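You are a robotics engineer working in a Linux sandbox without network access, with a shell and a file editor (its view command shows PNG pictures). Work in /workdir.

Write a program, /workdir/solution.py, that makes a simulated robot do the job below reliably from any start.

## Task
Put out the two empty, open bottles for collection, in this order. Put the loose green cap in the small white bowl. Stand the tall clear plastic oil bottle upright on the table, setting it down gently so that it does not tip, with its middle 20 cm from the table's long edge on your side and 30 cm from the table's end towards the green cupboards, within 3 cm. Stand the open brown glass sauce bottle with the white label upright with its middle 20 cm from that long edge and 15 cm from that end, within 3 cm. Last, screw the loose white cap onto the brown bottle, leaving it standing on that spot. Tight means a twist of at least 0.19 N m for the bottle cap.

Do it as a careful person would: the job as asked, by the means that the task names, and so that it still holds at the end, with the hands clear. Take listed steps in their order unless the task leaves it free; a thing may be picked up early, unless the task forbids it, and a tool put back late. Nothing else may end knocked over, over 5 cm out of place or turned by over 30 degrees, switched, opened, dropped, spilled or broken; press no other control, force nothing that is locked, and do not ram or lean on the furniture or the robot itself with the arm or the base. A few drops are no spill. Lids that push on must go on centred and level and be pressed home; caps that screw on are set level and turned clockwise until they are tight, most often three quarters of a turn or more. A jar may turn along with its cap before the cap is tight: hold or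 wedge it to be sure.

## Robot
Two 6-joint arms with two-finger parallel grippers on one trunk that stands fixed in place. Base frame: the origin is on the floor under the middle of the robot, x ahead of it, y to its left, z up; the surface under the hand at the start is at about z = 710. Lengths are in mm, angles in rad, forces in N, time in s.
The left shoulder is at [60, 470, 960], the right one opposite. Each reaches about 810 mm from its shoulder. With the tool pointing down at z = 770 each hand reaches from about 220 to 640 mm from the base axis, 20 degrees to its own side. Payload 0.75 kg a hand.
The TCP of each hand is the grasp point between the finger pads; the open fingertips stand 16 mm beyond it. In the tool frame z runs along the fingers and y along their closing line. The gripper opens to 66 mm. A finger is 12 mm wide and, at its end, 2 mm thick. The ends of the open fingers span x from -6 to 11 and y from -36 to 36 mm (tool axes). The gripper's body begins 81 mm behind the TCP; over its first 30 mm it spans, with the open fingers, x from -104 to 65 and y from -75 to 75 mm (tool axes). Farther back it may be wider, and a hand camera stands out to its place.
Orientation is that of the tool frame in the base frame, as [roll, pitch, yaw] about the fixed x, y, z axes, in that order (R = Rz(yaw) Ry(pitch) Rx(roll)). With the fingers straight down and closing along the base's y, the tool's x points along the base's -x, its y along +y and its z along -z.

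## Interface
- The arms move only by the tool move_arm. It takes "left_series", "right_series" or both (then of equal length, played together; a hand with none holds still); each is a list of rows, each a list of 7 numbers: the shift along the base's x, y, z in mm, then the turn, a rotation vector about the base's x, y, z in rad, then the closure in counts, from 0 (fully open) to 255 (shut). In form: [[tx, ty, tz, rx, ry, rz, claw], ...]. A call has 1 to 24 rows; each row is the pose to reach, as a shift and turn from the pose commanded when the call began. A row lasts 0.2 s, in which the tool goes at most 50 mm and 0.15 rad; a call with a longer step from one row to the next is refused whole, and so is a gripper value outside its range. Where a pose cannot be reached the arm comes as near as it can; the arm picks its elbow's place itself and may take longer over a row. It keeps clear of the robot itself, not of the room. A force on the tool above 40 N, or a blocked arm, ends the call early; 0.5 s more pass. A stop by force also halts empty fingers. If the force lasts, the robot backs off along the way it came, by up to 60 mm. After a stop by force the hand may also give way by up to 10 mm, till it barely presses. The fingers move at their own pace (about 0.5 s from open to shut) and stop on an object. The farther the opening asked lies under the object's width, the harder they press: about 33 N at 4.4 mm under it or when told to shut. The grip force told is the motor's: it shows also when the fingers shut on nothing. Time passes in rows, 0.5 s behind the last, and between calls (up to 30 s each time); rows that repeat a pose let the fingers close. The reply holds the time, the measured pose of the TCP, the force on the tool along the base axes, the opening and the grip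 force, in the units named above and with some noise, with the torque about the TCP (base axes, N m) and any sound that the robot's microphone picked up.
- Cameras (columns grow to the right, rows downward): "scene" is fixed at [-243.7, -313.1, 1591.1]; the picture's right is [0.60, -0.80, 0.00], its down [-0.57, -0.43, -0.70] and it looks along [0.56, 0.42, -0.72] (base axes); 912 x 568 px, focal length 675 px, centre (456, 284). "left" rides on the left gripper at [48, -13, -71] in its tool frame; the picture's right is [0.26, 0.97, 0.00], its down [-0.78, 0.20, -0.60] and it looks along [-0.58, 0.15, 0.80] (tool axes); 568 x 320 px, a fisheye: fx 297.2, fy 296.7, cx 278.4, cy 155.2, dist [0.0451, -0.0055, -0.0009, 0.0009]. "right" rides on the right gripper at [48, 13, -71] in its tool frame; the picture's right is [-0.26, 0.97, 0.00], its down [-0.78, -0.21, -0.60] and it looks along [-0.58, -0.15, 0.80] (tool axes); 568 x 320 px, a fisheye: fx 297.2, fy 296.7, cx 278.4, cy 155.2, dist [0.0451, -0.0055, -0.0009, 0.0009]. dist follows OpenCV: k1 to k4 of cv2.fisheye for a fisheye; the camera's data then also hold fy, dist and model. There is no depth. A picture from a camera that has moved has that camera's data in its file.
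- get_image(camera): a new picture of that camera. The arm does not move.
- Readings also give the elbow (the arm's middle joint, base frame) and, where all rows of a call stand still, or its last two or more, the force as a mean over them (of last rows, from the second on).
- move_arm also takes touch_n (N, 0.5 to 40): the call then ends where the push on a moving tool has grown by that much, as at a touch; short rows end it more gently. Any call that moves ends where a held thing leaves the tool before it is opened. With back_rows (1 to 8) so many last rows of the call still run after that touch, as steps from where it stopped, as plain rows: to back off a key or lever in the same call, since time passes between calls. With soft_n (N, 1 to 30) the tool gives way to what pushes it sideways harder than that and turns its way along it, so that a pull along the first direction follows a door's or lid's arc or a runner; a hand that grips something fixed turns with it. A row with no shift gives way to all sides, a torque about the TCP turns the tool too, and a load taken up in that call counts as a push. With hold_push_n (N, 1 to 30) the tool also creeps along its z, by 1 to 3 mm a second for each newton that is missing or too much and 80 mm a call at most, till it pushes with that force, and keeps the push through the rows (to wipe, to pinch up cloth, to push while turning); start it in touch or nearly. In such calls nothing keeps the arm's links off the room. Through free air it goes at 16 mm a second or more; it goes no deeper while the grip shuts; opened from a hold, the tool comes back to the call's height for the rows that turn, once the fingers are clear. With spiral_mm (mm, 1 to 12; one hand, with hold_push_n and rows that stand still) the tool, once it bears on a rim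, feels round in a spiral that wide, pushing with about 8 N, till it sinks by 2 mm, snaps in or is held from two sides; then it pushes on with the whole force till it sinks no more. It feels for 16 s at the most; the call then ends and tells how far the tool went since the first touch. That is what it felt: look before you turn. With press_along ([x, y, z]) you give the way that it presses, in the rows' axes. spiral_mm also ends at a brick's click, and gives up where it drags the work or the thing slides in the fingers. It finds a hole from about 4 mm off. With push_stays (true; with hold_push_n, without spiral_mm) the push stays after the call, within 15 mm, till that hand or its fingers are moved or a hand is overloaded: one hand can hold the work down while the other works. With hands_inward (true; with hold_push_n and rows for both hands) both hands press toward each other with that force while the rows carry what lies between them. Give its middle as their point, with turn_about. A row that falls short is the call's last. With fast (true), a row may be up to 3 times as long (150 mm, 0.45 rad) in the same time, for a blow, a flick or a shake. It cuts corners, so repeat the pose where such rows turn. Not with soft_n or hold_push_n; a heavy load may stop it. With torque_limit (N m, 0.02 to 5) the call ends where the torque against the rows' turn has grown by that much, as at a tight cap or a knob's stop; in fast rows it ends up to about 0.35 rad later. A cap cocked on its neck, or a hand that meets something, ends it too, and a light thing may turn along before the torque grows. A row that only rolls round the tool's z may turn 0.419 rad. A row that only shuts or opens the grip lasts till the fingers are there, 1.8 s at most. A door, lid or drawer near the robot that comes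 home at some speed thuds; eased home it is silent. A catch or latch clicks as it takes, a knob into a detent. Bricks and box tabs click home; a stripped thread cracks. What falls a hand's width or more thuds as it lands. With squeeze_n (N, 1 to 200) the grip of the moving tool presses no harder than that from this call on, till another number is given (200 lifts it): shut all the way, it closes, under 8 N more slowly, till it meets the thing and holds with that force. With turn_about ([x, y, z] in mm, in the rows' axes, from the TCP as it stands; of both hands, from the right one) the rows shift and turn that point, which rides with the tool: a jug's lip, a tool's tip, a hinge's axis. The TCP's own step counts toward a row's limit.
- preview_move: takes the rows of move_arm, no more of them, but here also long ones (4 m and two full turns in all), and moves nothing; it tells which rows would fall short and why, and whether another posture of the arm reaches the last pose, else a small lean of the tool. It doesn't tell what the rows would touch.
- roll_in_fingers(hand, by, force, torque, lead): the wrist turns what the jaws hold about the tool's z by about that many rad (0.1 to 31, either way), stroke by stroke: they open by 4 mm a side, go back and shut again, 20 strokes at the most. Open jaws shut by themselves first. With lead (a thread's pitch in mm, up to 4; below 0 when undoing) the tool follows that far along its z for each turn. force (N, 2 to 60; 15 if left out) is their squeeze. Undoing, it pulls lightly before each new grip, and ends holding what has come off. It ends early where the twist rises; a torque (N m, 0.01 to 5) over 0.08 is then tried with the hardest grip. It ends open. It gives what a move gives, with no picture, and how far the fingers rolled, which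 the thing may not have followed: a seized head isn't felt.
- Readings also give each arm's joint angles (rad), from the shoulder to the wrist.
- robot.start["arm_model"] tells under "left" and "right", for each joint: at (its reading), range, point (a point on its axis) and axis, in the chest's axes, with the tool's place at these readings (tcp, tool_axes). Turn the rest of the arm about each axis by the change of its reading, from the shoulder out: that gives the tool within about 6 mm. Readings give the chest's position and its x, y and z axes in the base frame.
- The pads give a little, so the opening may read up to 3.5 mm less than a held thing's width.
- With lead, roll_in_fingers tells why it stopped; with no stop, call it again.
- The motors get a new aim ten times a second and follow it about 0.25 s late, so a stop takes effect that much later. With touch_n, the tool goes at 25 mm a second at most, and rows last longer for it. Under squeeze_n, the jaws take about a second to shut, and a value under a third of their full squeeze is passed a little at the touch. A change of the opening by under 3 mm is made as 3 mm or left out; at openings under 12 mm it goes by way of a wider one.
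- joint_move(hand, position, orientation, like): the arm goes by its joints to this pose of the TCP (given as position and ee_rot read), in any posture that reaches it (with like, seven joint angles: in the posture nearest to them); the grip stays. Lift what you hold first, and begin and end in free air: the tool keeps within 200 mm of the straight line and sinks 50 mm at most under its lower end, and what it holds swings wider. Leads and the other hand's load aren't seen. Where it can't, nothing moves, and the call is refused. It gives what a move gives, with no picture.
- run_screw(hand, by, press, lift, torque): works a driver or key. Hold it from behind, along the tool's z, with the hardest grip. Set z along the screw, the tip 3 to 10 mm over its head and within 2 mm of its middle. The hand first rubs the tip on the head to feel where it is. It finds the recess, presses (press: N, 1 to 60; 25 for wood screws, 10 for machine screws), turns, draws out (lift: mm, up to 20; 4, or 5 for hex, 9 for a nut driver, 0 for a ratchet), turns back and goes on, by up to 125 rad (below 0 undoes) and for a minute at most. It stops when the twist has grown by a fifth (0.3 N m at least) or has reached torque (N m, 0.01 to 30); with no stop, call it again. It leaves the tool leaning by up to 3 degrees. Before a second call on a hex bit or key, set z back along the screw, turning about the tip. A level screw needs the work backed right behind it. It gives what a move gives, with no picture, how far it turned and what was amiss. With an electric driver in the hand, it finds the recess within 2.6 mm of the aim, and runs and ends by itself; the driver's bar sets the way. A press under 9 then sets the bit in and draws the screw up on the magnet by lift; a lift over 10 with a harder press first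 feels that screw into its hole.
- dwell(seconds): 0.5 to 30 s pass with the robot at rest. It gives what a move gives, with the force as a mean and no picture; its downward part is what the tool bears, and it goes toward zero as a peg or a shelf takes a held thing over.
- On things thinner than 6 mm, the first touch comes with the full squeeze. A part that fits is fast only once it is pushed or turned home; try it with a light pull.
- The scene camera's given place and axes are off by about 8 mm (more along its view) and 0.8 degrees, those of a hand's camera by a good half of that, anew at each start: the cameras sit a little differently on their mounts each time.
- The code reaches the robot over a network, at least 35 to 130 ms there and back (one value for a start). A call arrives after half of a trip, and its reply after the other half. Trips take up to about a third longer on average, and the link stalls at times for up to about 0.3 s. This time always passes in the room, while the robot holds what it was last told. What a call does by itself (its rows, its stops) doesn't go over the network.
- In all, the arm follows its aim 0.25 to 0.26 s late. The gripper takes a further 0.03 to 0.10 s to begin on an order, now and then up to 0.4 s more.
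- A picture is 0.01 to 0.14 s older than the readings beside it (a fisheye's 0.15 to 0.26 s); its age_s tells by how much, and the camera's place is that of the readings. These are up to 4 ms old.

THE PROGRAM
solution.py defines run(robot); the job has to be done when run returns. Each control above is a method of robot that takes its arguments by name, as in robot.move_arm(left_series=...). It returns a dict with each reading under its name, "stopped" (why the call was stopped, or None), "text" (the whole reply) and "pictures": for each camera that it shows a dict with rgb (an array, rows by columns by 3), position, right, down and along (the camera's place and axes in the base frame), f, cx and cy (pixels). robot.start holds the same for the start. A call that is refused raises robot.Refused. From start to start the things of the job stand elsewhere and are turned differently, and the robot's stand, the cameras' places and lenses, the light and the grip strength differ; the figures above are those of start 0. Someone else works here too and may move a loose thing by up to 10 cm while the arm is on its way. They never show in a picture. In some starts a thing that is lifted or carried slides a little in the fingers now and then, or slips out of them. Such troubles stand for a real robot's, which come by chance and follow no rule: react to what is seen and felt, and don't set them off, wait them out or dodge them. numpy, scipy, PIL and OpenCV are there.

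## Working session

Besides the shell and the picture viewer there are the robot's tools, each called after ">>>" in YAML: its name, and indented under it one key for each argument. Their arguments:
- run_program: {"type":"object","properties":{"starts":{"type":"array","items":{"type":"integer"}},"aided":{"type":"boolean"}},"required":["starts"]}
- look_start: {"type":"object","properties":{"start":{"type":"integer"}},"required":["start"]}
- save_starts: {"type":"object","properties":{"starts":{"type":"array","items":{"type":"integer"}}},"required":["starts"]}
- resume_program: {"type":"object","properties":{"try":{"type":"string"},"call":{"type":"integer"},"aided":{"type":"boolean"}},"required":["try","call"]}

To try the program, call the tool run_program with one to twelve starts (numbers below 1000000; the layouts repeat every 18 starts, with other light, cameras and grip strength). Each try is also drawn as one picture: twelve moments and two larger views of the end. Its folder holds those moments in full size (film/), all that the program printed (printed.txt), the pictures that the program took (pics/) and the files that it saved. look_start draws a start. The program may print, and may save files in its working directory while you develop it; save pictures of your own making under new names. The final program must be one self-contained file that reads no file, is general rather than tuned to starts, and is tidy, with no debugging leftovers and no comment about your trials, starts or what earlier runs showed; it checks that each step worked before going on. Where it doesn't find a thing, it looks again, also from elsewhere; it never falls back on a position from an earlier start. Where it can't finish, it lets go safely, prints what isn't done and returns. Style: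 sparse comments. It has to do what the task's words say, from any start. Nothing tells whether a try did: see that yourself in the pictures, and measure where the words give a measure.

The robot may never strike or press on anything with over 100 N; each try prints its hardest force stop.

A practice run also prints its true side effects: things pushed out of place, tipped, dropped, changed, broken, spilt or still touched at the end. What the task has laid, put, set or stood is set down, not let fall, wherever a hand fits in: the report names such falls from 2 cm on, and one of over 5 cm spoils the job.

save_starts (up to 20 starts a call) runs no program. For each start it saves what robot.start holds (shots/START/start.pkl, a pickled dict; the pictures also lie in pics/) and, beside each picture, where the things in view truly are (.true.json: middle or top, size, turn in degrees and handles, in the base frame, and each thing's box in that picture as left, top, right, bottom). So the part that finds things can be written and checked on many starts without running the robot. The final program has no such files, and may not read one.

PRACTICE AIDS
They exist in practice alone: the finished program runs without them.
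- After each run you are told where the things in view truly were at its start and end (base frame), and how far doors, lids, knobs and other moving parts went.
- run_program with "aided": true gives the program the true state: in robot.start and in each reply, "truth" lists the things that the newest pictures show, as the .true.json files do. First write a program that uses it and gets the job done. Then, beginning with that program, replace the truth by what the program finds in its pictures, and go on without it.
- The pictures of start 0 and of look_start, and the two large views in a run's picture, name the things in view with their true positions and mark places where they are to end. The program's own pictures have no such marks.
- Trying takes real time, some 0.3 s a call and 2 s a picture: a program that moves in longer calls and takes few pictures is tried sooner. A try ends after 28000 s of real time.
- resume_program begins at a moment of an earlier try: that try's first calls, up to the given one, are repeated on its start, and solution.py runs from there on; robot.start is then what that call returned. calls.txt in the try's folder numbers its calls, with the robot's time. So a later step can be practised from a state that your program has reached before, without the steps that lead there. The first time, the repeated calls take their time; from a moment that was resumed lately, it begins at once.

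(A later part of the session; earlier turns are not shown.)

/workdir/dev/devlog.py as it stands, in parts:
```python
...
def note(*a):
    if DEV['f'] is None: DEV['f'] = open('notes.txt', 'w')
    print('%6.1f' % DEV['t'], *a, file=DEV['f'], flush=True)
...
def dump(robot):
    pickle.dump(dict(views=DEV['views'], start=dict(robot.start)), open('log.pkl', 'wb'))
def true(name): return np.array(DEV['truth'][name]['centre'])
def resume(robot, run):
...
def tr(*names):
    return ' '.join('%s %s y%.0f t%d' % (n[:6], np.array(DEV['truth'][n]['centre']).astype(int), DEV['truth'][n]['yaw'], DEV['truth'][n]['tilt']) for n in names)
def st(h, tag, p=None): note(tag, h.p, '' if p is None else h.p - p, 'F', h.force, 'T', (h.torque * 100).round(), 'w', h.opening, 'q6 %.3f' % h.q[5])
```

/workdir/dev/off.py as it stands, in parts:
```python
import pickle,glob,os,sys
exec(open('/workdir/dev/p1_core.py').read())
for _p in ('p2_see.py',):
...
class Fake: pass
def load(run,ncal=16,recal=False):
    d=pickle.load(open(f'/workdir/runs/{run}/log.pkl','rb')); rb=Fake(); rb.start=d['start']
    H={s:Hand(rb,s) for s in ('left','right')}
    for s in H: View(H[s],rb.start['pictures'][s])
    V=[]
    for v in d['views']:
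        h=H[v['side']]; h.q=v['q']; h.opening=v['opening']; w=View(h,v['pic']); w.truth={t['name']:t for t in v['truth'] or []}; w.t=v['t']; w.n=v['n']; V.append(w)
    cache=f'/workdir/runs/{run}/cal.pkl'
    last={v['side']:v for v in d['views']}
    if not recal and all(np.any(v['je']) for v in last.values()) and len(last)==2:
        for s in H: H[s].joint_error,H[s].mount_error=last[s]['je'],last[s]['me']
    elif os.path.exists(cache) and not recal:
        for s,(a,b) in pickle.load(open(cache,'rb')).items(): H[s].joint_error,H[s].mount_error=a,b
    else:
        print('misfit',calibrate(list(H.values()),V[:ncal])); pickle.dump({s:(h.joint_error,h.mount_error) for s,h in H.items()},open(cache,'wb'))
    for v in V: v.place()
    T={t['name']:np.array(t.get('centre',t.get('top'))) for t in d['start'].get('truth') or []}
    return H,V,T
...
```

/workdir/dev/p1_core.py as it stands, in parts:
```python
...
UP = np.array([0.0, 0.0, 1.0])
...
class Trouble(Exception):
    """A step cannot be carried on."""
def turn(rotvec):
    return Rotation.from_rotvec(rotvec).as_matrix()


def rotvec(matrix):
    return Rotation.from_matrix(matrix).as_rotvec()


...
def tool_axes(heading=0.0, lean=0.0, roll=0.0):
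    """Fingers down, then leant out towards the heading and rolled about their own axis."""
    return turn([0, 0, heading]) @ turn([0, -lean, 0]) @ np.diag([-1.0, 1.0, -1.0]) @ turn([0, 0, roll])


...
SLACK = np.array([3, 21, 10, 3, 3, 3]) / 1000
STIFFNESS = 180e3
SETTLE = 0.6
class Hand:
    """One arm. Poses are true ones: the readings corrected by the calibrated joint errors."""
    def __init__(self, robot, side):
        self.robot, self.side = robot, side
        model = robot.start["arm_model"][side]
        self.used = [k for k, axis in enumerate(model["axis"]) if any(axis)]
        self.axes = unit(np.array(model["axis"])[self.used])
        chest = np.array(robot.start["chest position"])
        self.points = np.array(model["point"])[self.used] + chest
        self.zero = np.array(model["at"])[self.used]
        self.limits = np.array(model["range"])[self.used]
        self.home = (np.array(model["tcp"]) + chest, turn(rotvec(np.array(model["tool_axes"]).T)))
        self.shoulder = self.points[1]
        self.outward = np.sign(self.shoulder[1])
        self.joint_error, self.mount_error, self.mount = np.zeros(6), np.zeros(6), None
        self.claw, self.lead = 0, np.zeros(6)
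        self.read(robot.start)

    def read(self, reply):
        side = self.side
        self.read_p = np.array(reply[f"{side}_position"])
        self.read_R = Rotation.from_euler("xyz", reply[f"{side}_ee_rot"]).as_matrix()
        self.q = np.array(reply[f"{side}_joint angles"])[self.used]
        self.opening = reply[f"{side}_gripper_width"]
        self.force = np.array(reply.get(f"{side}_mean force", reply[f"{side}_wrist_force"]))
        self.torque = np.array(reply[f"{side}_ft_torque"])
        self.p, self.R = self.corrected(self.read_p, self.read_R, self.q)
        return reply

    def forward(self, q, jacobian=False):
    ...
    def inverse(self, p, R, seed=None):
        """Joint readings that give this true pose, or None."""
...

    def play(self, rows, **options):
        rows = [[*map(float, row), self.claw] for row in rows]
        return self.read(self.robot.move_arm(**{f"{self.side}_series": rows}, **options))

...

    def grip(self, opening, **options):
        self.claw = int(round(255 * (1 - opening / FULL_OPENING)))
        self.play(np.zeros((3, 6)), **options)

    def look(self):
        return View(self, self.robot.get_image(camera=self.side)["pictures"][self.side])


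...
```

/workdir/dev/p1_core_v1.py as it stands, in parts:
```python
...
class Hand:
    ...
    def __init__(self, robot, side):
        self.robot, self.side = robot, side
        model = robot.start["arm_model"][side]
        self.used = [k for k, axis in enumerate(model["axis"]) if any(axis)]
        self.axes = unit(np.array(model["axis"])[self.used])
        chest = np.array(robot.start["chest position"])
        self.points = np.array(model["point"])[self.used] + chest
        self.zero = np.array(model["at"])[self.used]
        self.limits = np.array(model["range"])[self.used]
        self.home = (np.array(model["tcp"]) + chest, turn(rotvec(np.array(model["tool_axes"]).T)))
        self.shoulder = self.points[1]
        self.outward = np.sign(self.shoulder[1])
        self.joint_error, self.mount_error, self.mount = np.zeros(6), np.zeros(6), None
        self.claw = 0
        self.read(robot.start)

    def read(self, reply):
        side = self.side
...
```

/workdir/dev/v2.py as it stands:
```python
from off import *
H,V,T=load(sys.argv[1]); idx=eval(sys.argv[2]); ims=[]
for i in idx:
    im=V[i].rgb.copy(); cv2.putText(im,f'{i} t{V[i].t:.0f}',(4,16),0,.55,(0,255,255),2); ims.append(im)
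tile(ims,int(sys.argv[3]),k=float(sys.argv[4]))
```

```bash
cd /workdir/dev; python - <<'EOF'
s=open('p1_core.py').read()
old=s[s.index("    def play(self, rows"):s.index("    def grip(self")]
new='''    def anchor(self):
        """Command the present pose outright, so that the pose which rows start from is known exactly."""
        self.aim_p, self.aim_R, self.sag = self.read_p, self.read_R, SAG
        self.read(self.robot.joint_move(hand=self.side, position=self.aim_p.tolist(), like=self.angles,
                                        orientation=Rotation.from_matrix(self.aim_R).as_euler("xyz").tolist()))

    def play(self, poses, **options):
        """Command these poses, a row each. Returns why the call was stopped, or None."""
        rows = [[*map(float, np.r_[p - self.aim_p, rotvec(R @ self.aim_R.T)]), self.claw] for p, R in poses]
        reply = self.read(self.robot.move_arm(**{f"{self.side}_series": rows}, **options))
        self.aim_p, self.aim_R = (self.read_p, self.read_R) if reply["stopped"] else poses[-1]
        return reply["stopped"]

    def follow(self, path, **options):
        poses = []
        for (p0, R0), (p1, R1) in zip([(self.aim_p, self.aim_R)] + path, path):
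            spin = rotvec(R1 @ R0.T)
            parts = int(max(np.linalg.norm(p1 - p0) / 45, np.linalg.norm(spin) / 0.14)) + 1
            poses += [(p0 + (p1 - p0) * k / parts, turn(spin * k / parts) @ R0) for k in range(1, parts + 1)]
        for first in range(0, len(poses), 20):
            stopped = self.play(poses[first:first + 20], **options)
            if stopped:
                return stopped
        return None

    def joint_step(self, q, by, spin):
        jac = self.forward(q, jacobian=True)
        return np.linalg.solve(jac.T @ jac + 5 * np.eye(6), jac.T @ np.r_[by, 200 * np.asarray(spin)])

    def lead(self):
        """How far each joint's command is ahead of the place where that joint would rest without friction."""
        return self.joint_step(self.q, self.aim_p - self.read_p, rotvec(self.aim_R @ self.read_R.T)) - self.sag

    def led(self, q, lead, p, R):
        """The command that leads the joints by this much from the pose p, R."""
        offset = self.forward(q, jacobian=True) @ (lead + self.sag)
        return p + offset[:3], turn(offset[3:] / 200) @ R

    def shift(self, by, spin=(0, 0, 0), speed=160.0, rest=1, slack=1.0, **options):
        """An eased straight move, each joint led by the lag that its friction makes."""
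        by, spin = np.asarray(by, float), np.asarray(spin, float)
        rows = max(np.linalg.norm(by) / (0.2 * speed), np.linalg.norm(spin) / (0.09 * min(1, speed / 100)))
        t = np.linspace(0, 1, max(1, int(np.ceil(1.5 * rows))) + 1)
        shares = t * t * (3 - 2 * t)
        before, q, lead, path = self.q, self.q, self.lead(), []
        for share, step in zip(shares[1:], np.diff(shares)):
            change = self.joint_step(q, step * by, step * spin)
            q = q + change
            lead = np.clip(lead + 10 * change, np.minimum(-slack * SLACK, lead), np.maximum(slack * SLACK, lead))
            path.append(self.led(q, lead, self.read_p + share * by, turn(share * spin) @ self.read_R))
        stopped = self.follow(path + path[-1:] * rest, **options)
        if not stopped:
            slid = (abs(lead) >= slack * SLACK) & (np.sign(lead) * (self.q - before) > 0.004)
            self.sag = np.clip(self.sag + slid * (self.lead() - np.sign(lead) * SLACK), SAG - 0.03, SAG + 0.03)
        return stopped

    def lean_on(self, newtons):
        """Press straight down through the soft joints; 0 takes all strain off them."""
        now, lead = self.lead(), -newtons * self.forward(self.q, jacobian=True)[2] / STIFFNESS
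        lead += np.clip(10 * lead, -SLACK, SLACK)
        return self.follow([self.led(self.q, now + (lead - now) * k / 4, self.read_p, self.read_R) for k in (1, 2, 3, 4)])

    def move(self, p, R=None, **options):
        R = self.R if R is None else R
        q = self.inverse(p, R)
        if q is None:
            raise Trouble(f"the {self.side} hand cannot reach {np.round(p)}")
        (p0, R0), (p1, R1) = self.forward(self.q), self.forward(q)
        drift_p, drift_R = self.forward(self.q + self.joint_error)
        by = p1 - p0 + drift_p - self.p
        return self.shift(by, rotvec(R1 @ R0.T @ drift_R @ self.R.T), **options)

    def settle(self, p, R, tolerance=1.5, tries=10):
        """Creep through the joints' friction until the hand is there."""
        for _ in range(tries):
            miss, tilt = p - self.p, rotvec(R @ self.R.T)
            if np.linalg.norm(miss) < tolerance and np.linalg.norm(tilt) < 0.02:
                return True
            if self.shift(miss, tilt * (np.linalg.norm(tilt) > 0.012), speed=40, slack=SETTLE):
                break
        return False

'''
s=s.replace(old,new)
s=s.replace("        self.play(np.zeros((3, 6)), **options)","        self.play([(self.aim_p, self.aim_R)] * 3, **options)")
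s=s.replace("        self.claw, self.lead = 0, np.zeros(6)\n        self.read(robot.start)\n","        self.claw = 0\n        self.read(robot.start)\n        self.aim_p, self.aim_R, self.sag = self.read_p, self.read_R, SAG\n")
s=s.replace('''        self.q = np.array(reply[f"{side}_joint angles"])[self.used]\n''','''        self.angles = list(reply[f"{side}_joint angles"])\n        self.q = np.array(self.angles)[self.used]\n''')
s=s.replace("STIFFNESS = 180e3","SAG = np.array([0, -15, -7, 0, 0, 0]) / 1000\nSTIFFNESS = 180e3")
open('p1_core.py','w').write(s)
EOF
cat > e4.py <<'EOF'
N=('bottle cap','fish sauce bottle')
def run(robot):
    global SETTLE
    L,R=resume(robot,'008_start0'); h=R
    try:
        R.anchor(); R.look(); note(tr(*N))
        p=R.p+[0,0,25]; Rr=tool_axes()
        for gain in (.5,.8):
            SETTLE=gain; rng=np.random.default_rng(1); E=[]; M=[]
            for k in range(7):
                t=p+rng.normal(size=3)*rng.choice([3,7]); h.move(t,Rr,speed=80); E.append(h.p-t)
                n=robot._n; ok=h.settle(t,Rr,1.2); M.append(robot._n-n)
            print(h.side,gain,'rms',np.sqrt((np.array(E)**2).mean(0)),'max',abs(np.array(E)).max(0),'settle',M, h.sag*1000)
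        SETTLE=.6
        R.move(p,tool_axes(0,0,-2)); st(R,'roll',p); Rr=tool_axes(0,0,-3.7); R.move(p,Rr); st(R,'roll',p); R.settle(p,Rr)
        R.look(); note(tr(*N), 'in hand',R.R.T@(true(N[0])-R.p))
        t=R.p+np.r_[true(N[1])[:2]-true(N[0])[:2],0]; t[2]=945
        R.move(t,Rr); R.look(); note(tr(*N))
        for k in range(16):
            z=R.p[2]; R.shift(np.r_[(t-R.p)[:2]*.7,-2.5],rest=0,slack=.7); st(R,'down',t)
            if R.p[2]<922 and z-R.p[2]<.7: break
        R.look(); note(tr(*N)); print('call',robot._n)
        for F in (10,18,25):
            R.lean_on(F); st(R,'lean',t); R.look(); note(tr(*N))
        for k in range(3):
            r=R.play([(R.aim_p,R.aim_R@turn([0,0,.12*i])) for i in range(1,16)],torque_limit=.22); st(R,'turn',t); R.look(); note(tr(*N))
            if r: break
        if not r: R.lean_on(0); st(R,'relax',t)
        R.look(); note(tr(*N))
        R.grip(50); st(R,'open',t); R.shift([0,0,50]); R.look(); note(tr(*N))
    finally: dump(robot)
EOF
cat p1_core.py devlog.py e4.py > ../solution.py
```

```text
(no output)
```

>>> resume_program:
  try: "008_start0"
  call: 212
  aided: true

```text
start 0: the program ran to its end; ended at 382 s after 122 calls; force stops 1, the hardest at 40 N; side effects: none; picture: runs/016_start0/film.png
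truly, at the start (base frame, mm): lid middle [330.0, 120.0, 719.0], turned -90.0 degrees; small bowl middle [426.0, 255.0, 732.0], turned -165.0 degrees; sunflower oil bottle middle [580.0, 40.0, 846.0], turned -90.0 degrees; arm mounting strip top [340.0, 400.0, 710.0], turned -90.0 degrees; fish sauce bottle middle [599.0, -207.0, 810.0], turned 111.0 degrees; bottle cap middle [340.0, -190.0, 722.0], turned -90.0 degrees; wooden mortar middle [610.0, 300.0, 794.0], turned 150.0 degrees; wooden pestle middle [630.0, 329.0, 850.0], turned -69.0 degrees
truly, at the end (base frame, mm): lid middle [427.0, 253.0, 726.0], turned -112.0 degrees; small bowl middle [427.0, 254.0, 732.0], turned -165.0 degrees; sunflower oil bottle middle [407.0, 45.0, 846.0], turned -90.0 degrees; arm mounting strip top [340.0, 400.0, 710.0], turned -90.0 degrees; fish sauce bottle middle [403.0, -85.0, 810.0], turned -127.0 degrees; bottle cap middle [403.0, -85.0, 905.0], turned 158.0 degrees
right 0.5 rms [0.8 2.  3.5] max [1.4 3.2 6.4] settle [2, 7, 2, 3, 4, 1, 6] [  1.9 -26.6  -7.3   1.4   3.8  -2. ]
right 0.8 rms [1.6 1.4 1.6] max [2.2 2.3 2.6] settle [6, 3, 10, 6, 7, 2, 5] [ -3.7 -26.5  -3.4  -0.8   1.3 -10.3]
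call 106
```

```bash
cd /workdir; cut -c1-250 runs/016_start0/notes.txt
```

```text
 257.5 bottle [405 -93 927] y-107 t0 fish s [405 -94 810] y111 t0
 341.7 roll [406.  -96.9 961.3] [ 0.5 -2.5 -1.3] F [17.  18.4  3.4] T [-34.  36.  -2.] w 30.7 q6 -1.115
 348.8 roll [403.3 -93.1 965. ] [-2.2  1.2  2.4] F [ 1.   1.  -5.2] T [-18.  21.  -3.] w 30.7 q6 -2.813
 352.6 bottle [404 -93 952] y106 t0 fish s [405 -94 810] y111 t0 in hand [-1.2 -2.3 11.4]
 353.6 bottle [405 -95 933] y106 t0 fish s [405 -94 810] y111 t0
 354.5 down [406.8 -95.4 942. ] [-0.5 -0.1 -3. ] F [4.  1.9 6.4] T [-29.  35.   1.] w 30.7 q6 -2.819
 355.2 down [406.9 -95.3 939.7] [-0.4  0.  -5.3] F [1.9 2.4 5.7] T [-27.  32.  -1.] w 30.7 q6 -2.819
 356.0 down [406.7 -95.3 937.7] [-0.6  0.  -7.3] F [3.  2.9 6.1] T [-32.  37.   3.] w 30.7 q6 -2.819
 356.7 down [406.8 -95.5 934.8] [ -0.5  -0.2 -10.2] F [2.4 3.6 6.7] T [-24.  35.  -2.] w 30.7 q6 -2.819
 357.5 down [406.6 -95.4 932.5] [ -0.8  -0.1 -12.5] F [2.7 4.2 6. ] T [-29.  34.   0.] w 30.7 q6 -2.819
 358.3 down [407.  -95.3 928.8] [ -0.3   0.  -16.2] F [-1.1  0.5  4.4] T [-29.  34.  -2.] w 30.7 q6 -2.819
 359.0 down [407.4 -94.8 926.7] [  0.1   0.5 -18.3] F [1.6 2.7 6.6] T [-34.  29.  -4.] w 30.7 q6 -2.819
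 360.0 down [407.9 -94.4 924.6] [  0.6   0.9 -20.4] F [1.7 1.9 6.8] T [-33.  33.  -3.] w 30.7 q6 -2.819
 360.7 down [406.7 -95.3 919.5] [ -0.6   0.  -25.5] F [ 7.7 10.2  2.6] T [-30.  22.  -2.] w 30.7 q6 -2.820
 361.5 down [407.3 -95.4 918.1] [ -0.   -0.1 -26.9] F [-0.9 -0.3  2.8] T [-5. 17. -2.] w 30.7 q6 -2.822
 362.2 down [407.3 -96.2 916.6] [ -0.   -0.9 -28.4] F [6.8 8.4 8.5] T [-36.  53.  -3.] w 30.7 q6 -2.822
 363.0 down [407.6 -95.8 916.5] [  0.3  -0.5 -28.5] F [11.4  9.4 12.7] T [-43.  56.   5.] w 30.7 q6 -2.820
 363.0 bottle [405 -95 906] y106 t0 fish s [405 -95 810] y111 t0
 364.4 lean [407.2 -96.1 916.4] [ -0.1  -0.8 -28.6] F [10.7 10.1 21.5] T [-47.  30.   8.] w 30.7 q6 -2.820
 364.4 bottle [405 -95 905] y106 t0 fish s [405 -95 810] y111 t0
 365.8 lean [407.2 -96.2 916.2] [ -0.1  -0.8 -28.8] F [15.1 15.2 34.5] T [-44.  27.   7.] w 30.7 q6 -2.819
 365.8 bottle [405 -95 905] y106 t0 fish s [405 -95 810] y111 t0
 367.0 STOPPED right stopped in row 3 (right hand): the force on the tool passed its limit at 40 N (the readings are from after the stop); the commanded pose is now the measured one
 367.0 lean [407.3 -96.2 916.4] [ -0.   -0.8 -28.6] F [7.7 9.5 4.8] T [-34.  22.  -2.] w 30.7 q6 -2.819
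 367.0 bottle [405 -95 905] y106 t0 fish s [405 -95 810] y111 t0
 370.6 turn [407.2 -97.8 917.5] [ -0.1  -2.4 -27.5] F [-13.7 -16.4  -6.5] T [ 40. -21.   2.] w 30.7 q6 -1.016
 370.6 bottle [406 -95 907] y4 t1 fish s [407 -97 811] y21 t1
 374.2 turn [406.1 -97.4 918. ] [ -1.2  -2.1 -27. ] F [-8.1 -8.1 -2.3] T [-10.  21.   1.] w 30.7 q6 0.766
 374.2 bottle [406 -96 907] y-100 t2 fish s [405 -98 812] y-82 t1
 377.8 turn [406.4 -93.4 915.8] [ -0.9   2.  -29.2] F [10.6 12.3  5.8] T [-12.  49.  10.] w 30.7 q6 2.562
 377.8 bottle [405 -93 905] y158 t1 fish s [404 -92 810] y-128 t1
 379.2 relax [407.2 -90.4 921.5] [ -0.1   5.  -23.5] F [ -4.1  -5.8 -10.5] T [ 32. -34.  -9.] w 30.7 q6 2.553
 379.2 bottle [406 -90 911] y158 t2 fish s [404 -87 816] y-127 t2
 380.6 open [407.7 -90.5 922.3] [  0.4   4.9 -22.7] F [-0.1  0.3 -5.6] T [-14.  18.  -5.] w 49.6 q6 2.552
 382.0 bottle [403 -85 905] y158 t0 fish s [403 -85 810] y-127 t0
```

```bash
cd /workdir/dev; python - <<'EOF'
s=open('p1_core.py').read()
old=s[s.index("    def lean_on(self"):s.index("    def move(self")]
new='''    def strain(self, lead):
        now = self.lead()
        path = [self.led(self.q, now + (lead - now) * min(k / 3, 1), self.read_p, self.read_R) for k in range(1, 6)]
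        return self.follow(path)

    def lean_on(self, newtons):
        """Press straight down by straining the shoulder and elbow alone, which keeps the tool from pushing sideways."""
        for _ in range(5):
            missing = newtons * UP - self.force
            if abs(missing[2]) < 2 and np.linalg.norm(missing[:2]) < 7:
                break
            levers = np.cross(self.jacobian()[3:].T / 200, -200 * self.read_R[:, 2]) + self.jacobian()[:3].T
            if self.strain(self.lead() - [0, 1, 1, 0, 0, 0] * (levers @ missing) / STIFFNESS):
                break
            st(self,'  lean')

    def jacobian(self):
        return self.forward(self.q, jacobian=True)

'''
s=s.replace(old,new).replace("STIFFNESS = 180e3","STIFFNESS = 330e3")
open('p1_core.py','w').write(s)
EOF
cat > e4.py <<'EOF'
N=('bottle cap','fish sauce bottle')
def run(robot):
    L,R=resume(robot,'008_start0'); h=R
    try:
        R.anchor(); R.look(); note(tr(*N))
        p=R.p+[0,0,25]; R.move(p)
        R.move(p,tool_axes(0,0,-2)); st(R,'roll',p); Rr=tool_axes(0,0,-3.7); R.move(p,Rr); st(R,'roll',p); R.settle(p,Rr)
        R.look(); note(tr(*N), 'in hand',R.R.T@(true(N[0])-R.p))
        t=R.p+np.r_[true(N[1])[:2]-true(N[0])[:2],0]; t[2]=945
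        R.move(t,Rr); R.look(); note(tr(*N))
        for k in range(16):
            z=R.p[2]; R.shift(np.r_[(t-R.p)[:2]*.7,-2.5],rest=0,slack=.7)
            if R.p[2]<922: st(R,'down',t); note(R.lead()*1000,R.sag*1000)
            if R.p[2]<922 and z-R.p[2]<.7: break
        R.look(); note(tr(*N)); print('call',robot._n)
        R.lean_on(18); st(R,'lean',t); R.look(); note(tr(*N),R.lead()*1000)
        for k in range(3):
            r=R.play([(R.aim_p,R.aim_R@turn([0,0,.2*i])) for i in range(1,7)],torque_limit=.22); st(R,'turn',t); R.look(); note(tr(*N))
        R.lean_on(31); st(R,'lean',t); R.look(); note(tr(*N),R.lead()*1000)
        for k in range(1):
            r=R.play([(R.aim_p,R.aim_R@turn([0,0,.1*i])) for i in range(1,20)],torque_limit=.22); st(R,'turn',t); R.look(); note(tr(*N),R.lead()*1000)
            if r: break
        R.strain(np.zeros(6)); st(R,'relax',t)
        R.look(); note(tr(*N))
        R.grip(50); st(R,'open',t); R.shift([0,0,50]); R.look(); note(tr(*N))
    finally: dump(robot)
EOF
cat p1_core.py devlog.py e4.py > ../solution.py
```

```text
(no output)
```

>>> resume_program:
  try: "008_start0"
  call: 212
  aided: true

```text
start 0: the program ran to its end; ended at 308 s after 46 calls; force stops 0; side effects: none; picture: runs/017_start0/film.png
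truly, at the start (base frame, mm): lid middle [330.0, 120.0, 719.0], turned -90.0 degrees; small bowl middle [426.0, 255.0, 732.0], turned -165.0 degrees; sunflower oil bottle middle [580.0, 40.0, 846.0], turned -90.0 degrees; arm mounting strip top [340.0, 400.0, 710.0], turned -90.0 degrees; fish sauce bottle middle [599.0, -207.0, 810.0], turned 111.0 degrees; bottle cap middle [340.0, -190.0, 722.0], turned -90.0 degrees; wooden mortar middle [610.0, 300.0, 794.0], turned 150.0 degrees; wooden pestle middle [630.0, 329.0, 850.0], turned -69.0 degrees
truly, at the end (base frame, mm): lid middle [427.0, 253.0, 726.0], turned -112.0 degrees; small bowl middle [427.0, 254.0, 732.0], turned -165.0 degrees; sunflower oil bottle middle [407.0, 45.0, 846.0], turned -90.0 degrees; arm mounting strip top [340.0, 400.0, 710.0], turned -90.0 degrees; fish sauce bottle middle [407.0, -90.0, 810.0], turned 106.0 degrees; bottle cap middle [407.0, -90.0, 903.0], turned -163.0 degrees
call 27
```

```bash
cd /workdir; cut -c1-250 runs/017_start0/notes.txt
```

```text
 257.5 bottle [405 -93 926] y-107 t0 fish s [405 -94 810] y111 t0
 266.9 roll [403.5 -96.3 959.6] [-1.7 -1.5 -2. ] F [10.9 13.7  0.1] T [-3.  0. -2.] w 30.7 q6 -1.110
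 274.1 roll [407.  -92.2 964. ] [1.7 2.5 2.4] F [-15.1 -15.5  -5.7] T [ 28. -17.  -5.] w 30.7 q6 -2.808
 277.1 bottle [404 -93 952] y106 t1 fish s [405 -94 810] y111 t0 in hand [-0.6 -2.  10.5]
 278.1 bottle [404 -95 931] y106 t0 fish s [405 -94 810] y111 t0
 285.0 down [406.  -95.8 919. ] [ -0.5  -0.3 -26. ] F [3.3 3.1 5.4] T [-26.  31.  -1.] w 30.7 q6 -2.817
 285.0 [-2.4 23.6 10.   2.9 -3.  -3.2] [  1.7 -32.5  -6.3   0.   -4.4   1.6]
 285.8 down [406.3 -95.8 916.5] [ -0.2  -0.3 -28.5] F [-0.6 -1.5  5.4] T [-27.  30.   2.] w 30.7 q6 -2.817
 285.8 [-2.2 21.  13.1  2.9 -7.7 -3. ] [  1.7 -31.5  -6.3   0.   -4.4   1.6]
 286.5 down [406.6 -95.4 916.5] [  0.1   0.1 -28.5] F [ 3.8  4.2 11.8] T [-55.  49.   0.] w 30.7 q6 -2.817
 286.5 [ -1.4  24.6  15.4   3.  -10.4  -4.2] [  1.7 -31.5  -6.3   0.   -4.4   1.6]
 286.5 bottle [404 -94 906] y106 t0 fish s [404 -94 810] y111 t0
 288.1   lean [406.7 -94.9 916.4]  F [ 4.3  3.8 16.4] T [-43.  26.   3.] w 30.7 q6 -2.817
 288.1 lean [406.7 -94.9 916.4] [  0.2   0.5 -28.6] F [ 4.3  3.8 16.4] T [-43.  26.   3.] w 30.7 q6 -2.817
 288.1 bottle [404 -94 906] y106 t0 fish s [404 -94 810] y111 t0 [-2.1 39.3 15.2  3.6 -2.9 -4.8]
 290.0 turn [406.3 -95.1 915.6] [ -0.2   0.3 -29.4] F [ 0.9  0.7 13.2] T [-31. -18.  10.] w 30.7 q6 -1.628
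 290.0 bottle [404 -93 905] y38 t0 fish s [404 -93 810] y107 t0
 291.9 turn [405.3 -94.9 914.5] [ -1.2   0.5 -30.5] F [-7.1 -6.5 10.2] T [ -8. -22.   8.] w 30.7 q6 -0.428
 291.9 bottle [404 -92 904] y-31 t0 fish s [404 -92 810] y106 t0
 293.8 turn [404.7 -94.1 914.1] [ -1.8   1.3 -30.9] F [-2.2 -1.6 11. ] T [-50.   8.   8.] w 30.7 q6 0.770
 293.8 bottle [404 -92 903] y-99 t0 fish s [404 -92 810] y105 t0
 295.4   lean [404.7 -94.1 913.8]  F [ 6.5  7.8 29. ] T [-51.  10.   9.] w 30.7 q6 0.775
 296.9   lean [404.7 -94.1 913.8]  F [-5.2 -3.9 26.1] T [-15. -32.  13.] w 30.7 q6 0.775
 298.5   lean [404.7 -94.2 913.8]  F [ 3.3  4.8 33.1] T [-50.  -2.  13.] w 30.7 q6 0.775
 300.0   lean [404.8 -94.2 913.8]  F [-4.8 -3.2 29.6] T [-24. -28.  10.] w 30.7 q6 0.775
 300.0 lean [404.8 -94.2 913.8] [ -1.7   1.2 -31.2] F [-4.8 -3.2 29.6] T [-24. -28.  10.] w 30.7 q6 0.775
 300.0 bottle [404 -92 903] y-100 t0 fish s [404 -92 810] y105 t0 [-4.9 80.2 28.4  1.4  2.8  2. ]
 303.3 STOPPED right stopped in row 12 (right hand): the torque grew by the amount asked; the commanded pose is now the measured one
 303.3 turn [405.  -93.1 913.1] [ -1.6   2.3 -31.9] F [-3.6 -3.4 -1.3] T [ 26.  -7. -15.] w 30.7 q6 1.888
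 303.3 bottle [404 -92 903] y-163 t0 fish s [404 -92 810] y106 t0 [-1.7 31.5  6.3  0.   4.4 -1.6]
 305.0 relax [406.3 -91.7 916.6] [ -0.3   3.7 -28.4] F [ 0.6  0.1 -8.4] T [ 3. 11.  3.] w 30.7 q6 1.878
 305.0 bottle [406 -91 906] y-163 t1 fish s [406 -91 813] y106 t0
 306.4 open [406.9 -90.7 920.2] [  0.3   4.7 -24.8] F [10.5 10.5 -1.9] T [-15.  27.   0.] w 49.6 q6 1.878
 307.7 bottle [407 -90 903] y-163 t0 fish s [407 -90 810] y106 t0
```

```bash
cd /workdir/dev; python - <<'EOF'
s=open('p1_core.py').read()
s=s.replace("""        self.aim_p, self.aim_R = (self.read_p, self.read_R) if reply["stopped"] else poses[-1]
""","""        self.aim_p, self.aim_R = poses[-1]
        if reply["stopped"]:
            self.aim_p, self.aim_R, self.sag = self.read_p, self.read_R, np.zeros(6)
""")
s=s.replace("np.clip(self.sag + slid * (self.lead() - np.sign(lead) * SLACK), SAG - 0.03, SAG + 0.03)","np.clip(self.sag + slid * (self.lead() - np.sign(lead) * SLACK), -3 * SLACK, 3 * SLACK)")
s=s.replace("            st(self,'  lean')\n","")
s=s.replace("SAG = np.array([0, -15, -7, 0, 0, 0]) / 1000","SAG = np.array([0, -22, -6, 0, 0, 0]) / 1000")
open('p1_core.py','w').write(s)
EOF
cat > e6.py <<'EOF'
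SURVEY = {'left': [(300, 80, -0.2, 0.0, 0), (330, 130, 0.0, -0.45, 0), (420, 200, 0.0, -0.35, -0.6), (380, 330, 0.0, -0.35, 0),
          (330, 270, -0.5, 0.0, 0), (350, 160, -0.3, 0.5, 0), (330, 40, -0.2, 0.55, 0), (300, 200, 0.0, -0.2, 1.2), (260, 340, 0.0, -0.25, 0)],
          'right': [(300, -80, 0.2, 0.0, 0), (330, -110, 0.0, -0.45, 0), (410, -180, 0.0, -0.33, -0.6), (370, -230, 0.0, -0.4, 0),
          (330, -270, 0.4, 0.1, 0), (320, -280, 0.2, 0.45, 0), (350, -140, 0.2, 0.5, 0), (300, -200, 0.0, -0.2, -1.2), (280, -130, -0.3, 0.1, 0)]}
def park(h): h.move(np.array([260, h.outward*400, 1080]), tool_axes())
def run(robot):
    hands = L, R = Hand(robot, 'left'), Hand(robot, 'right')
    try:
        views = []
        for h in hands: h.anchor()
        park(R)
        for hand in hands:
            for x, y, heading, lean, roll in SURVEY[hand.side]:
                t=np.array([x, y, 1045.]); hand.move(t, tool_axes(heading, lean, roll), rest=2); note(hand.p-t, hand.sag*1000)
                views.append(hand.look())
            park(hand)
    finally: dump(robot)
EOF
cat p1_core.py devlog.py e6.py > ../solution.py; df -h /workdir | tail -1
```

```text
/dev/vda        252G  1.9G   80G   3% /
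```

>>> run_program:
  starts: [19,20,21,22,23,24,25,26,27]
  aided: true

```text
start 19: the program ran to its end; ended at 75 s after 45 calls; force stops 0; side effects: none; picture: runs/018_start19/film.png
truly, at the start (base frame, mm): lid middle [238.0, 120.0, 719.0], turned -90.0 degrees; small bowl middle [274.0, 199.0, 732.0], turned -94.0 degrees; sunflower oil bottle middle [488.0, 40.0, 846.0], turned -90.0 degrees; arm mounting strip top [340.0, 400.0, 710.0], turned -90.0 degrees; fish sauce bottle middle [534.0, -181.0, 810.0], turned -104.0 degrees; bottle cap middle [340.0, -190.0, 722.0], turned -90.0 degrees; wooden pestle middle [538.0, 329.0, 851.0], turned -69.0 degrees; wooden mortar middle [518.0, 300.0, 794.0], turned 150.0 degrees
truly, at the end (base frame, mm): lid middle [238.0, 120.0, 719.0], turned -90.0 degrees; small bowl middle [274.0, 199.0, 732.0], turned -94.0 degrees; sunflower oil bottle middle [488.0, 40.0, 846.0], turned -90.0 degrees; arm mounting strip top [340.0, 400.0, 710.0], turned -90.0 degrees; wooden pestle middle [538.0, 329.0, 851.0], turned -69.0 degrees; wooden mortar middle [518.0, 300.0, 794.0], turned 150.0 degrees; bottle cap middle [340.0, -190.0, 722.0], turned -90.0 degrees; chopping board middle [518.0, 320.0, 729.0], turned -90.0 degrees
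truly, parts that move: dial turns from 0 (shut) to 355 (open) degrees: 0 at the start, 0 to 0 on the way, 0 at the end; kitchen scale tare button slides from 0 (shut) to 2 (open) mm: -0 at the start, -0 to -0 on the way, -0 at the end

start 20: the program ran to its end; ended at 79 s after 45 calls; force stops 0; side effects: none; picture: runs/018_start20/film.png
truly, at the start (base frame, mm): lid middle [330.0, 170.0, 719.0], turned -90.0 degrees; small bowl middle [422.0, 242.0, 732.0], turned 161.0 degrees; sunflower oil bottle middle [580.0, 90.0, 846.0], turned -90.0 degrees; arm mounting strip top [340.0, 450.0, 710.0], turned -90.0 degrees; fish sauce bottle middle [488.0, -48.0, 810.0], turned 79.0 degrees; bottle cap middle [340.0, -140.0, 722.0], turned -90.0 degrees; wooden pestle middle [630.0, 379.0, 850.0], turned -69.0 degrees
truly, at the end (base frame, mm): lid middle [330.0, 170.0, 719.0], turned -90.0 degrees; small bowl middle [422.0, 242.0, 732.0], turned 161.0 degrees; sunflower oil bottle middle [580.0, 90.0, 846.0], turned -90.0 degrees; arm mounting strip top [340.0, 450.0, 710.0], turned -90.0 degrees; fish sauce bottle middle [488.0, -48.0, 810.0], turned 79.0 degrees; wooden pestle middle [630.0, 379.0, 850.0], turned -69.0 degrees

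start 21: the program ran to its end; ended at 76 s after 45 calls; force stops 0; side effects: none; picture: runs/018_start21/film.png
truly, at the start (base frame, mm): lid middle [289.0, 70.0, 719.0], turned -90.0 degrees; small bowl middle [383.0, 264.0, 732.0], turned 116.0 degrees; sunflower oil bottle middle [539.0, -10.0, 846.0], turned -90.0 degrees; arm mounting strip top [390.0, 350.0, 710.0], turned -90.0 degrees; fish sauce bottle middle [522.0, -196.0, 810.0], turned -95.0 degrees; bottle cap middle [390.0, -240.0, 722.0], turned -90.0 degrees; wooden pestle middle [589.0, 279.0, 851.0], turned -69.0 degrees; wooden mortar middle [569.0, 250.0, 794.0], turned 150.0 degrees
truly, at the end (base frame, mm): lid middle [289.0, 70.0, 719.0], turned -90.0 degrees; small bowl middle [383.0, 264.0, 732.0], turned 116.0 degrees; sunflower oil bottle middle [539.0, -10.0, 846.0], turned -90.0 degrees; arm mounting strip top [390.0, 350.0, 710.0], turned -90.0 degrees; fish sauce bottle middle [522.0, -196.0, 810.0], turned -95.0 degrees; bottle cap middle [390.0, -240.0, 722.0], turned -90.0 degrees; wooden pestle middle [589.0, 279.0, 851.0], turned -69.0 degrees
truly, parts that move: gas knob turns from 0 (shut) to 100 (open) degrees: 0 at the start, 0 to 0 on the way, 0 at the end

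start 22: the program ran to its end; ended at 76 s after 45 calls; force stops 0; side effects: none; picture: runs/018_start22/film.png
truly, at the start (base frame, mm): lid middle [351.0, 20.0, 719.0], turned -90.0 degrees; small bowl middle [342.0, 179.0, 732.0], turned -23.0 degrees; sunflower oil bottle middle [601.0, -60.0, 846.0], turned -90.0 degrees; arm mounting strip top [440.0, 300.0, 710.0], turned -90.0 degrees; fish sauce bottle middle [596.0, -236.0, 810.0], turned 169.0 degrees; bottle cap middle [440.0, -290.0, 722.0], turned -90.0 degrees
truly, at the end (base frame, mm): lid middle [351.0, 20.0, 719.0], turned -90.0 degrees; small bowl middle [342.0, 179.0, 732.0], turned -23.0 degrees; sunflower oil bottle middle [601.0, -60.0, 846.0], turned -90.0 degrees; arm mounting strip top [440.0, 300.0, 710.0], turned -90.0 degrees; fish sauce bottle middle [596.0, -236.0, 810.0], turned 169.0 degrees; bottle cap middle [440.0, -290.0, 722.0], turned -90.0 degrees
truly, parts that move: gas knob turns from 0 (shut) to 100 (open) degrees: 0 at the start, 0 to 0 on the way, 0 at the end

start 23: the program ran to its end; ended at 75 s after 45 calls; force stops 0; side effects: none; picture: runs/018_start23/film.png
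truly, at the start (base frame, mm): lid middle [330.0, 120.0, 719.0], turned -90.0 degrees; small bowl middle [367.0, 310.0, 732.0], turned -20.0 degrees; sunflower oil bottle middle [580.0, 40.0, 846.0], turned -90.0 degrees; arm mounting strip top [340.0, 400.0, 710.0], turned -90.0 degrees; fish sauce bottle middle [620.0, -141.0, 810.0], turned -28.0 degrees; bottle cap middle [340.0, -190.0, 722.0], turned -90.0 degrees; wooden pestle middle [630.0, 329.0, 850.0], turned -69.0 degrees; wooden mortar middle [610.0, 300.0, 794.0], turned 150.0 degrees; chopping board middle [610.0, 320.0, 729.0], turned -90.0 degrees
truly, at the end (base frame, mm): lid middle [330.0, 120.0, 719.0], turned -90.0 degrees; small bowl middle [367.0, 310.0, 732.0], turned -20.0 degrees; sunflower oil bottle middle [580.0, 40.0, 846.0], turned -90.0 degrees; arm mounting strip top [340.0, 400.0, 710.0], turned -90.0 degrees; fish sauce bottle middle [620.0, -141.0, 810.0], turned -28.0 degrees; bottle cap middle [340.0, -190.0, 722.0], turned -90.0 degrees; wooden pestle middle [630.0, 329.0, 850.0], turned -69.0 degrees

start 24: the program ran to its end; ended at 73 s after 45 calls; force stops 0; side effects: none; picture: runs/018_start24/film.png
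truly, at the start (base frame, mm): lid middle [243.0, 120.0, 719.0], turned -90.0 degrees; small bowl middle [338.0, 174.0, 732.0], turned 21.0 degrees; sunflower oil bottle middle [493.0, 40.0, 846.0], turned -90.0 degrees; arm mounting strip top [340.0, 400.0, 710.0], turned -90.0 degrees; fish sauce bottle middle [583.0, -202.0, 810.0], turned 129.0 degrees; bottle cap middle [340.0, -190.0, 722.0], turned -90.0 degrees; wooden pestle middle [543.0, 329.0, 851.0], turned -69.0 degrees; wooden mortar middle [523.0, 300.0, 794.0], turned 150.0 degrees; chopping board middle [523.0, 320.0, 729.0], turned -90.0 degrees; non-slip mat middle [520.0, 308.0, 712.0], turned -90.0 degrees
truly, at the end (base frame, mm): lid middle [243.0, 120.0, 719.0], turned -90.0 degrees; small bowl middle [338.0, 174.0, 732.0], turned 21.0 degrees; sunflower oil bottle middle [493.0, 40.0, 846.0], turned -90.0 degrees; arm mounting strip top [340.0, 400.0, 710.0], turned -90.0 degrees; fish sauce bottle middle [583.0, -202.0, 810.0], turned 129.0 degrees; wooden pestle middle [543.0, 329.0, 851.0], turned -69.0 degrees; wooden mortar middle [523.0, 300.0, 794.0], turned 150.0 degrees; bottle cap middle [340.0, -190.0, 722.0], turned -90.0 degrees
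truly, parts that move: dial turns from 0 (shut) to 355 (open) degrees: 0 at the start, 0 to 0 on the way, 0 at the end

start 25: the program ran to its end; ended at 78 s after 45 calls; force stops 0; side effects: none; picture: runs/018_start25/film.png
truly, at the start (base frame, mm): lid middle [301.0, 70.0, 719.0], turned -90.0 degrees; small bowl middle [368.0, 291.0, 732.0], turned 11.0 degrees; sunflower oil bottle middle [551.0, -10.0, 846.0], turned -90.0 degrees; arm mounting strip top [390.0, 350.0, 710.0], turned -90.0 degrees; fish sauce bottle middle [579.0, -160.0, 810.0], turned 152.0 degrees; bottle cap middle [390.0, -240.0, 722.0], turned -90.0 degrees; wooden pestle middle [601.0, 279.0, 851.0], turned -69.0 degrees; wooden mortar middle [581.0, 250.0, 794.0], turned 150.0 degrees; chopping board middle [581.0, 270.0, 729.0], turned -90.0 degrees; non-slip mat middle [578.0, 258.0, 712.0], turned -90.0 degrees
truly, at the end (base frame, mm): lid middle [301.0, 70.0, 719.0], turned -90.0 degrees; small bowl middle [368.0, 291.0, 732.0], turned 11.0 degrees; sunflower oil bottle middle [551.0, -10.0, 846.0], turned -90.0 degrees; arm mounting strip top [390.0, 350.0, 710.0], turned -90.0 degrees; fish sauce bottle middle [579.0, -160.0, 810.0], turned 152.0 degrees; bottle cap middle [390.0, -240.0, 722.0], turned -90.0 degrees; wooden pestle middle [601.0, 279.0, 851.0], turned -69.0 degrees
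truly, parts that move: gas knob turns from 0 (shut) to 100 (open) degrees: 0 at the start, 0 to 0 on the way, 0 at the end

start 26: the program ran to its end; ended at 77 s after 45 calls; force stops 0; side effects: none; picture: runs/018_start26/film.png
truly, at the start (base frame, mm): lid middle [330.0, 170.0, 719.0], turned -90.0 degrees; small bowl middle [382.0, 396.0, 732.0], turned -82.0 degrees; sunflower oil bottle middle [580.0, 90.0, 846.0], turned -90.0 degrees; arm mounting strip top [340.0, 450.0, 710.0], turned -90.0 degrees; fish sauce bottle middle [489.0, -76.0, 810.0], turned -10.0 degrees; bottle cap middle [340.0, -140.0, 722.0], turned -90.0 degrees; wooden pestle middle [630.0, 379.0, 850.0], turned -69.0 degrees; wooden mortar middle [610.0, 350.0, 794.0], turned 150.0 degrees; chopping board middle [610.0, 370.0, 729.0], turned -90.0 degrees
truly, at the end (base frame, mm): lid middle [330.0, 170.0, 719.0], turned -90.0 degrees; small bowl middle [382.0, 396.0, 732.0], turned -82.0 degrees; sunflower oil bottle middle [580.0, 90.0, 846.0], turned -90.0 degrees; arm mounting strip top [340.0, 450.0, 710.0], turned -90.0 degrees; fish sauce bottle middle [489.0, -76.0, 810.0], turned -10.0 degrees; wooden pestle middle [630.0, 379.0, 850.0], turned -69.0 degrees

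start 27: the program ran to its end; ended at 74 s after 45 calls; force stops 0; side effects: none; picture: runs/018_start27/film.png
truly, at the start (base frame, mm): lid middle [244.0, 120.0, 719.0], turned -90.0 degrees; small bowl middle [311.0, 318.0, 732.0], turned -5.0 degrees; sunflower oil bottle middle [494.0, 40.0, 846.0], turned -90.0 degrees; arm mounting strip top [340.0, 400.0, 710.0], turned -90.0 degrees; fish sauce bottle middle [538.0, -163.0, 810.0], turned 38.0 degrees; bottle cap middle [340.0, -190.0, 722.0], turned -90.0 degrees; wooden pestle middle [544.0, 329.0, 851.0], turned -69.0 degrees; wooden mortar middle [524.0, 300.0, 794.0], turned 150.0 degrees
truly, at the end (base frame, mm): lid middle [244.0, 120.0, 719.0], turned -90.0 degrees; small bowl middle [311.0, 318.0, 732.0], turned -5.0 degrees; sunflower oil bottle middle [494.0, 40.0, 846.0], turned -90.0 degrees; arm mounting strip top [340.0, 400.0, 710.0], turned -90.0 degrees; fish sauce bottle middle [538.0, -163.0, 810.0], turned 38.0 degrees; wooden pestle middle [544.0, 329.0, 851.0], turned -69.0 degrees; wooden mortar middle [524.0, 300.0, 794.0], turned 150.0 degrees; bottle cap middle [340.0, -190.0, 722.0], turned -90.0 degrees; chopping board middle [524.0, 320.0, 729.0], turned -90.0 degrees
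truly, parts that move: dial turns from 0 (shut) to 355 (open) degrees: 0 at the start, 0 to 0 on the way, 0 at the end
```

```bash
cd /workdir/dev; sed -i 's/def load(run,ncal=16/def load(run,ncal=18/' off.py; cat > c1.py <<'EOF'
from off import *
for s in sys.argv[1:]:
    H,V,T=load(f'018_start{s}')
    print(s,[ (np.degrees(h.joint_error).round(1).tolist(),h.mount_error[:3].round(1).tolist()) for h in H.values()])
EOF
(python c1.py 19 20 21 22 23 > /tmp/c1.txt &  python c1.py 24 25 26 27 > /tmp/c2.txt; wait); cat /tmp/c1.txt /tmp/c2.txt; cut -c1-120 ../runs/018_start19/notes.txt | head -20; python v2.py 018_start19 "range(18)" 4 0.8
```

```text
misfit 0.571812926355345
19 [([0.1, -0.1, 0.1, 1.6, -1.7, -0.8], [5.4, 2.0, -7.5]), ([-0.1, 0.3, 0.0, -1.1, -0.2, -1.4], [-4.3, -6.0, -2.4])]
misfit 0.6219725913423926
20 [([-0.8, 0.0, 0.3, 2.2, -0.4, 2.0], [-5.1, -4.3, 4.4]), ([-0.5, 0.4, -0.4, 1.2, 0.3, -0.2], [2.2, 5.8, -9.3])]
misfit 0.4256651486422727
21 [([-1.1, 0.0, -0.0, 2.0, 0.4, -3.1], [1.0, 2.2, 7.2]), ([-0.2, 0.3, 0.0, 1.4, -2.4, -1.9], [-2.5, 2.5, -3.5])]
misfit 0.3904587525570617
22 [([0.4, -0.1, 0.4, -2.0, 0.4, -1.6], [1.2, 2.9, -1.7]), ([-0.4, 0.1, -0.1, 1.6, 0.1, -0.9], [-1.3, -6.8, 2.0])]
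misfit 0.3948533583361348
23 [([-1.0, -0.3, 0.1, 3.7, 0.6, 2.0], [9.2, -2.1, -6.2]), ([-0.6, -0.0, -0.1, 1.3, 1.5, -1.4], [-2.7, 3.7, 0.5])]
misfit 0.4474473070809317
24 [([-0.4, -0.4, 0.3, 3.2, -1.3, 1.7], [7.4, -0.9, -12.7]), ([0.2, 0.1, -0.1, -2.6, 2.5, -3.9], [2.6, 2.8, -1.7])]
misfit 0.6563941655423208
25 [([-1.8, -0.2, 0.5, 4.1, 2.2, 0.4], [6.3, -2.8, -2.0]), ([-0.6, 0.5, -0.0, 1.7, 1.3, -0.9], [-4.1, -4.2, 5.0])]
misfit 0.4406526701530844
26 [([1.5, 0.2, -0.3, -1.4, -2.5, 0.7], [4.8, 0.5, -3.9]), ([0.1, 0.0, 0.1, -3.0, 1.0, -4.8], [-7.2, 3.6, -1.8])]
misfit 0.5084735523553621
27 [([0.7, -0.1, 0.2, -1.0, -1.6, 1.4], [-2.8, 0.4, 3.7]), ([-0.8, 0.1, 0.2, 1.6, -0.5, -1.6], [-5.7, 1.5, -0.3])]
   6.3 [-1.1 -0.4 -1.5] [ -3.5 -25.   -6.5   0.   -2.   -2.8]
   9.1 [ 1.7 -0.5 -0.2] [ -3.5 -27.   -1.6   5.1   1.6  -1.1]
  12.4 [0.2 0.8 0.5] [ -0.7 -30.3   4.5   1.8  -6.2  -3.5]
  15.6 [-3.4  0.8  1.4] [ -0.9 -10.3 -15.9   0.4   5.3  -3.5]
  18.9 [0.2 0.1 2.5] [ -0.6 -10.1  -7.7   0.9  -3.1  -2.7]
  21.7 [ 0.  -1.  -5.9] [ -1.7 -21.  -12.    1.    1.   -4.7]
  23.9 [ 0.8 -0.2 -1. ] [  2.3 -24.5  -7.9  -6.9  -0.4   0.5]
  29.8 [ 3.4 -1.3  2.8] [  1.2 -24.5  -7.9   2.1   1.2   3.1]
  35.6 [-1.4  0.8  5.6] [-1.  -4.8 -4.7  4.8 -2.6 -1.9]
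  41.4 [  1.3   3.3 -10.4] [ -3.4 -24.1  -4.1   0.   -2.9  -5.7]
  44.2 [ 1.6 -0.9 -0.4] [  1.2 -23.4  -6.5  -0.1   6.5   1.7]
  47.4 [ 1.5  0.9 -0.7] [ -1.1 -33.4   9.    5.9   6.5  -2.4]
  50.7 [-3.7 -1.7  2.9] [  0.7 -16.8  -7.7  -0.7   1.3   2.1]
  53.9 [-1.7 -0.9  2.6] [ -0.6  -4.5 -12.6  -0.1   2.    0.5]
  56.3 [-0.1  0.   1.7] [ 2.  -5.5 -4.7 -6.5 -7.3  6.1]
  58.8 [ 0.7  1.3 -5.8] [  1.7 -19.5  -4.5  -5.7  -5.8  -1.4]
  64.4 [ 2.1  1.5 -0.8] [ -0.5 -23.3  -0.9   0.2   2.2  -4.3]
  71.2 [ 0.1 -0.9 -0.9] [  0.6 -25.1  -1.5   0.7   2.2   2. ]
```

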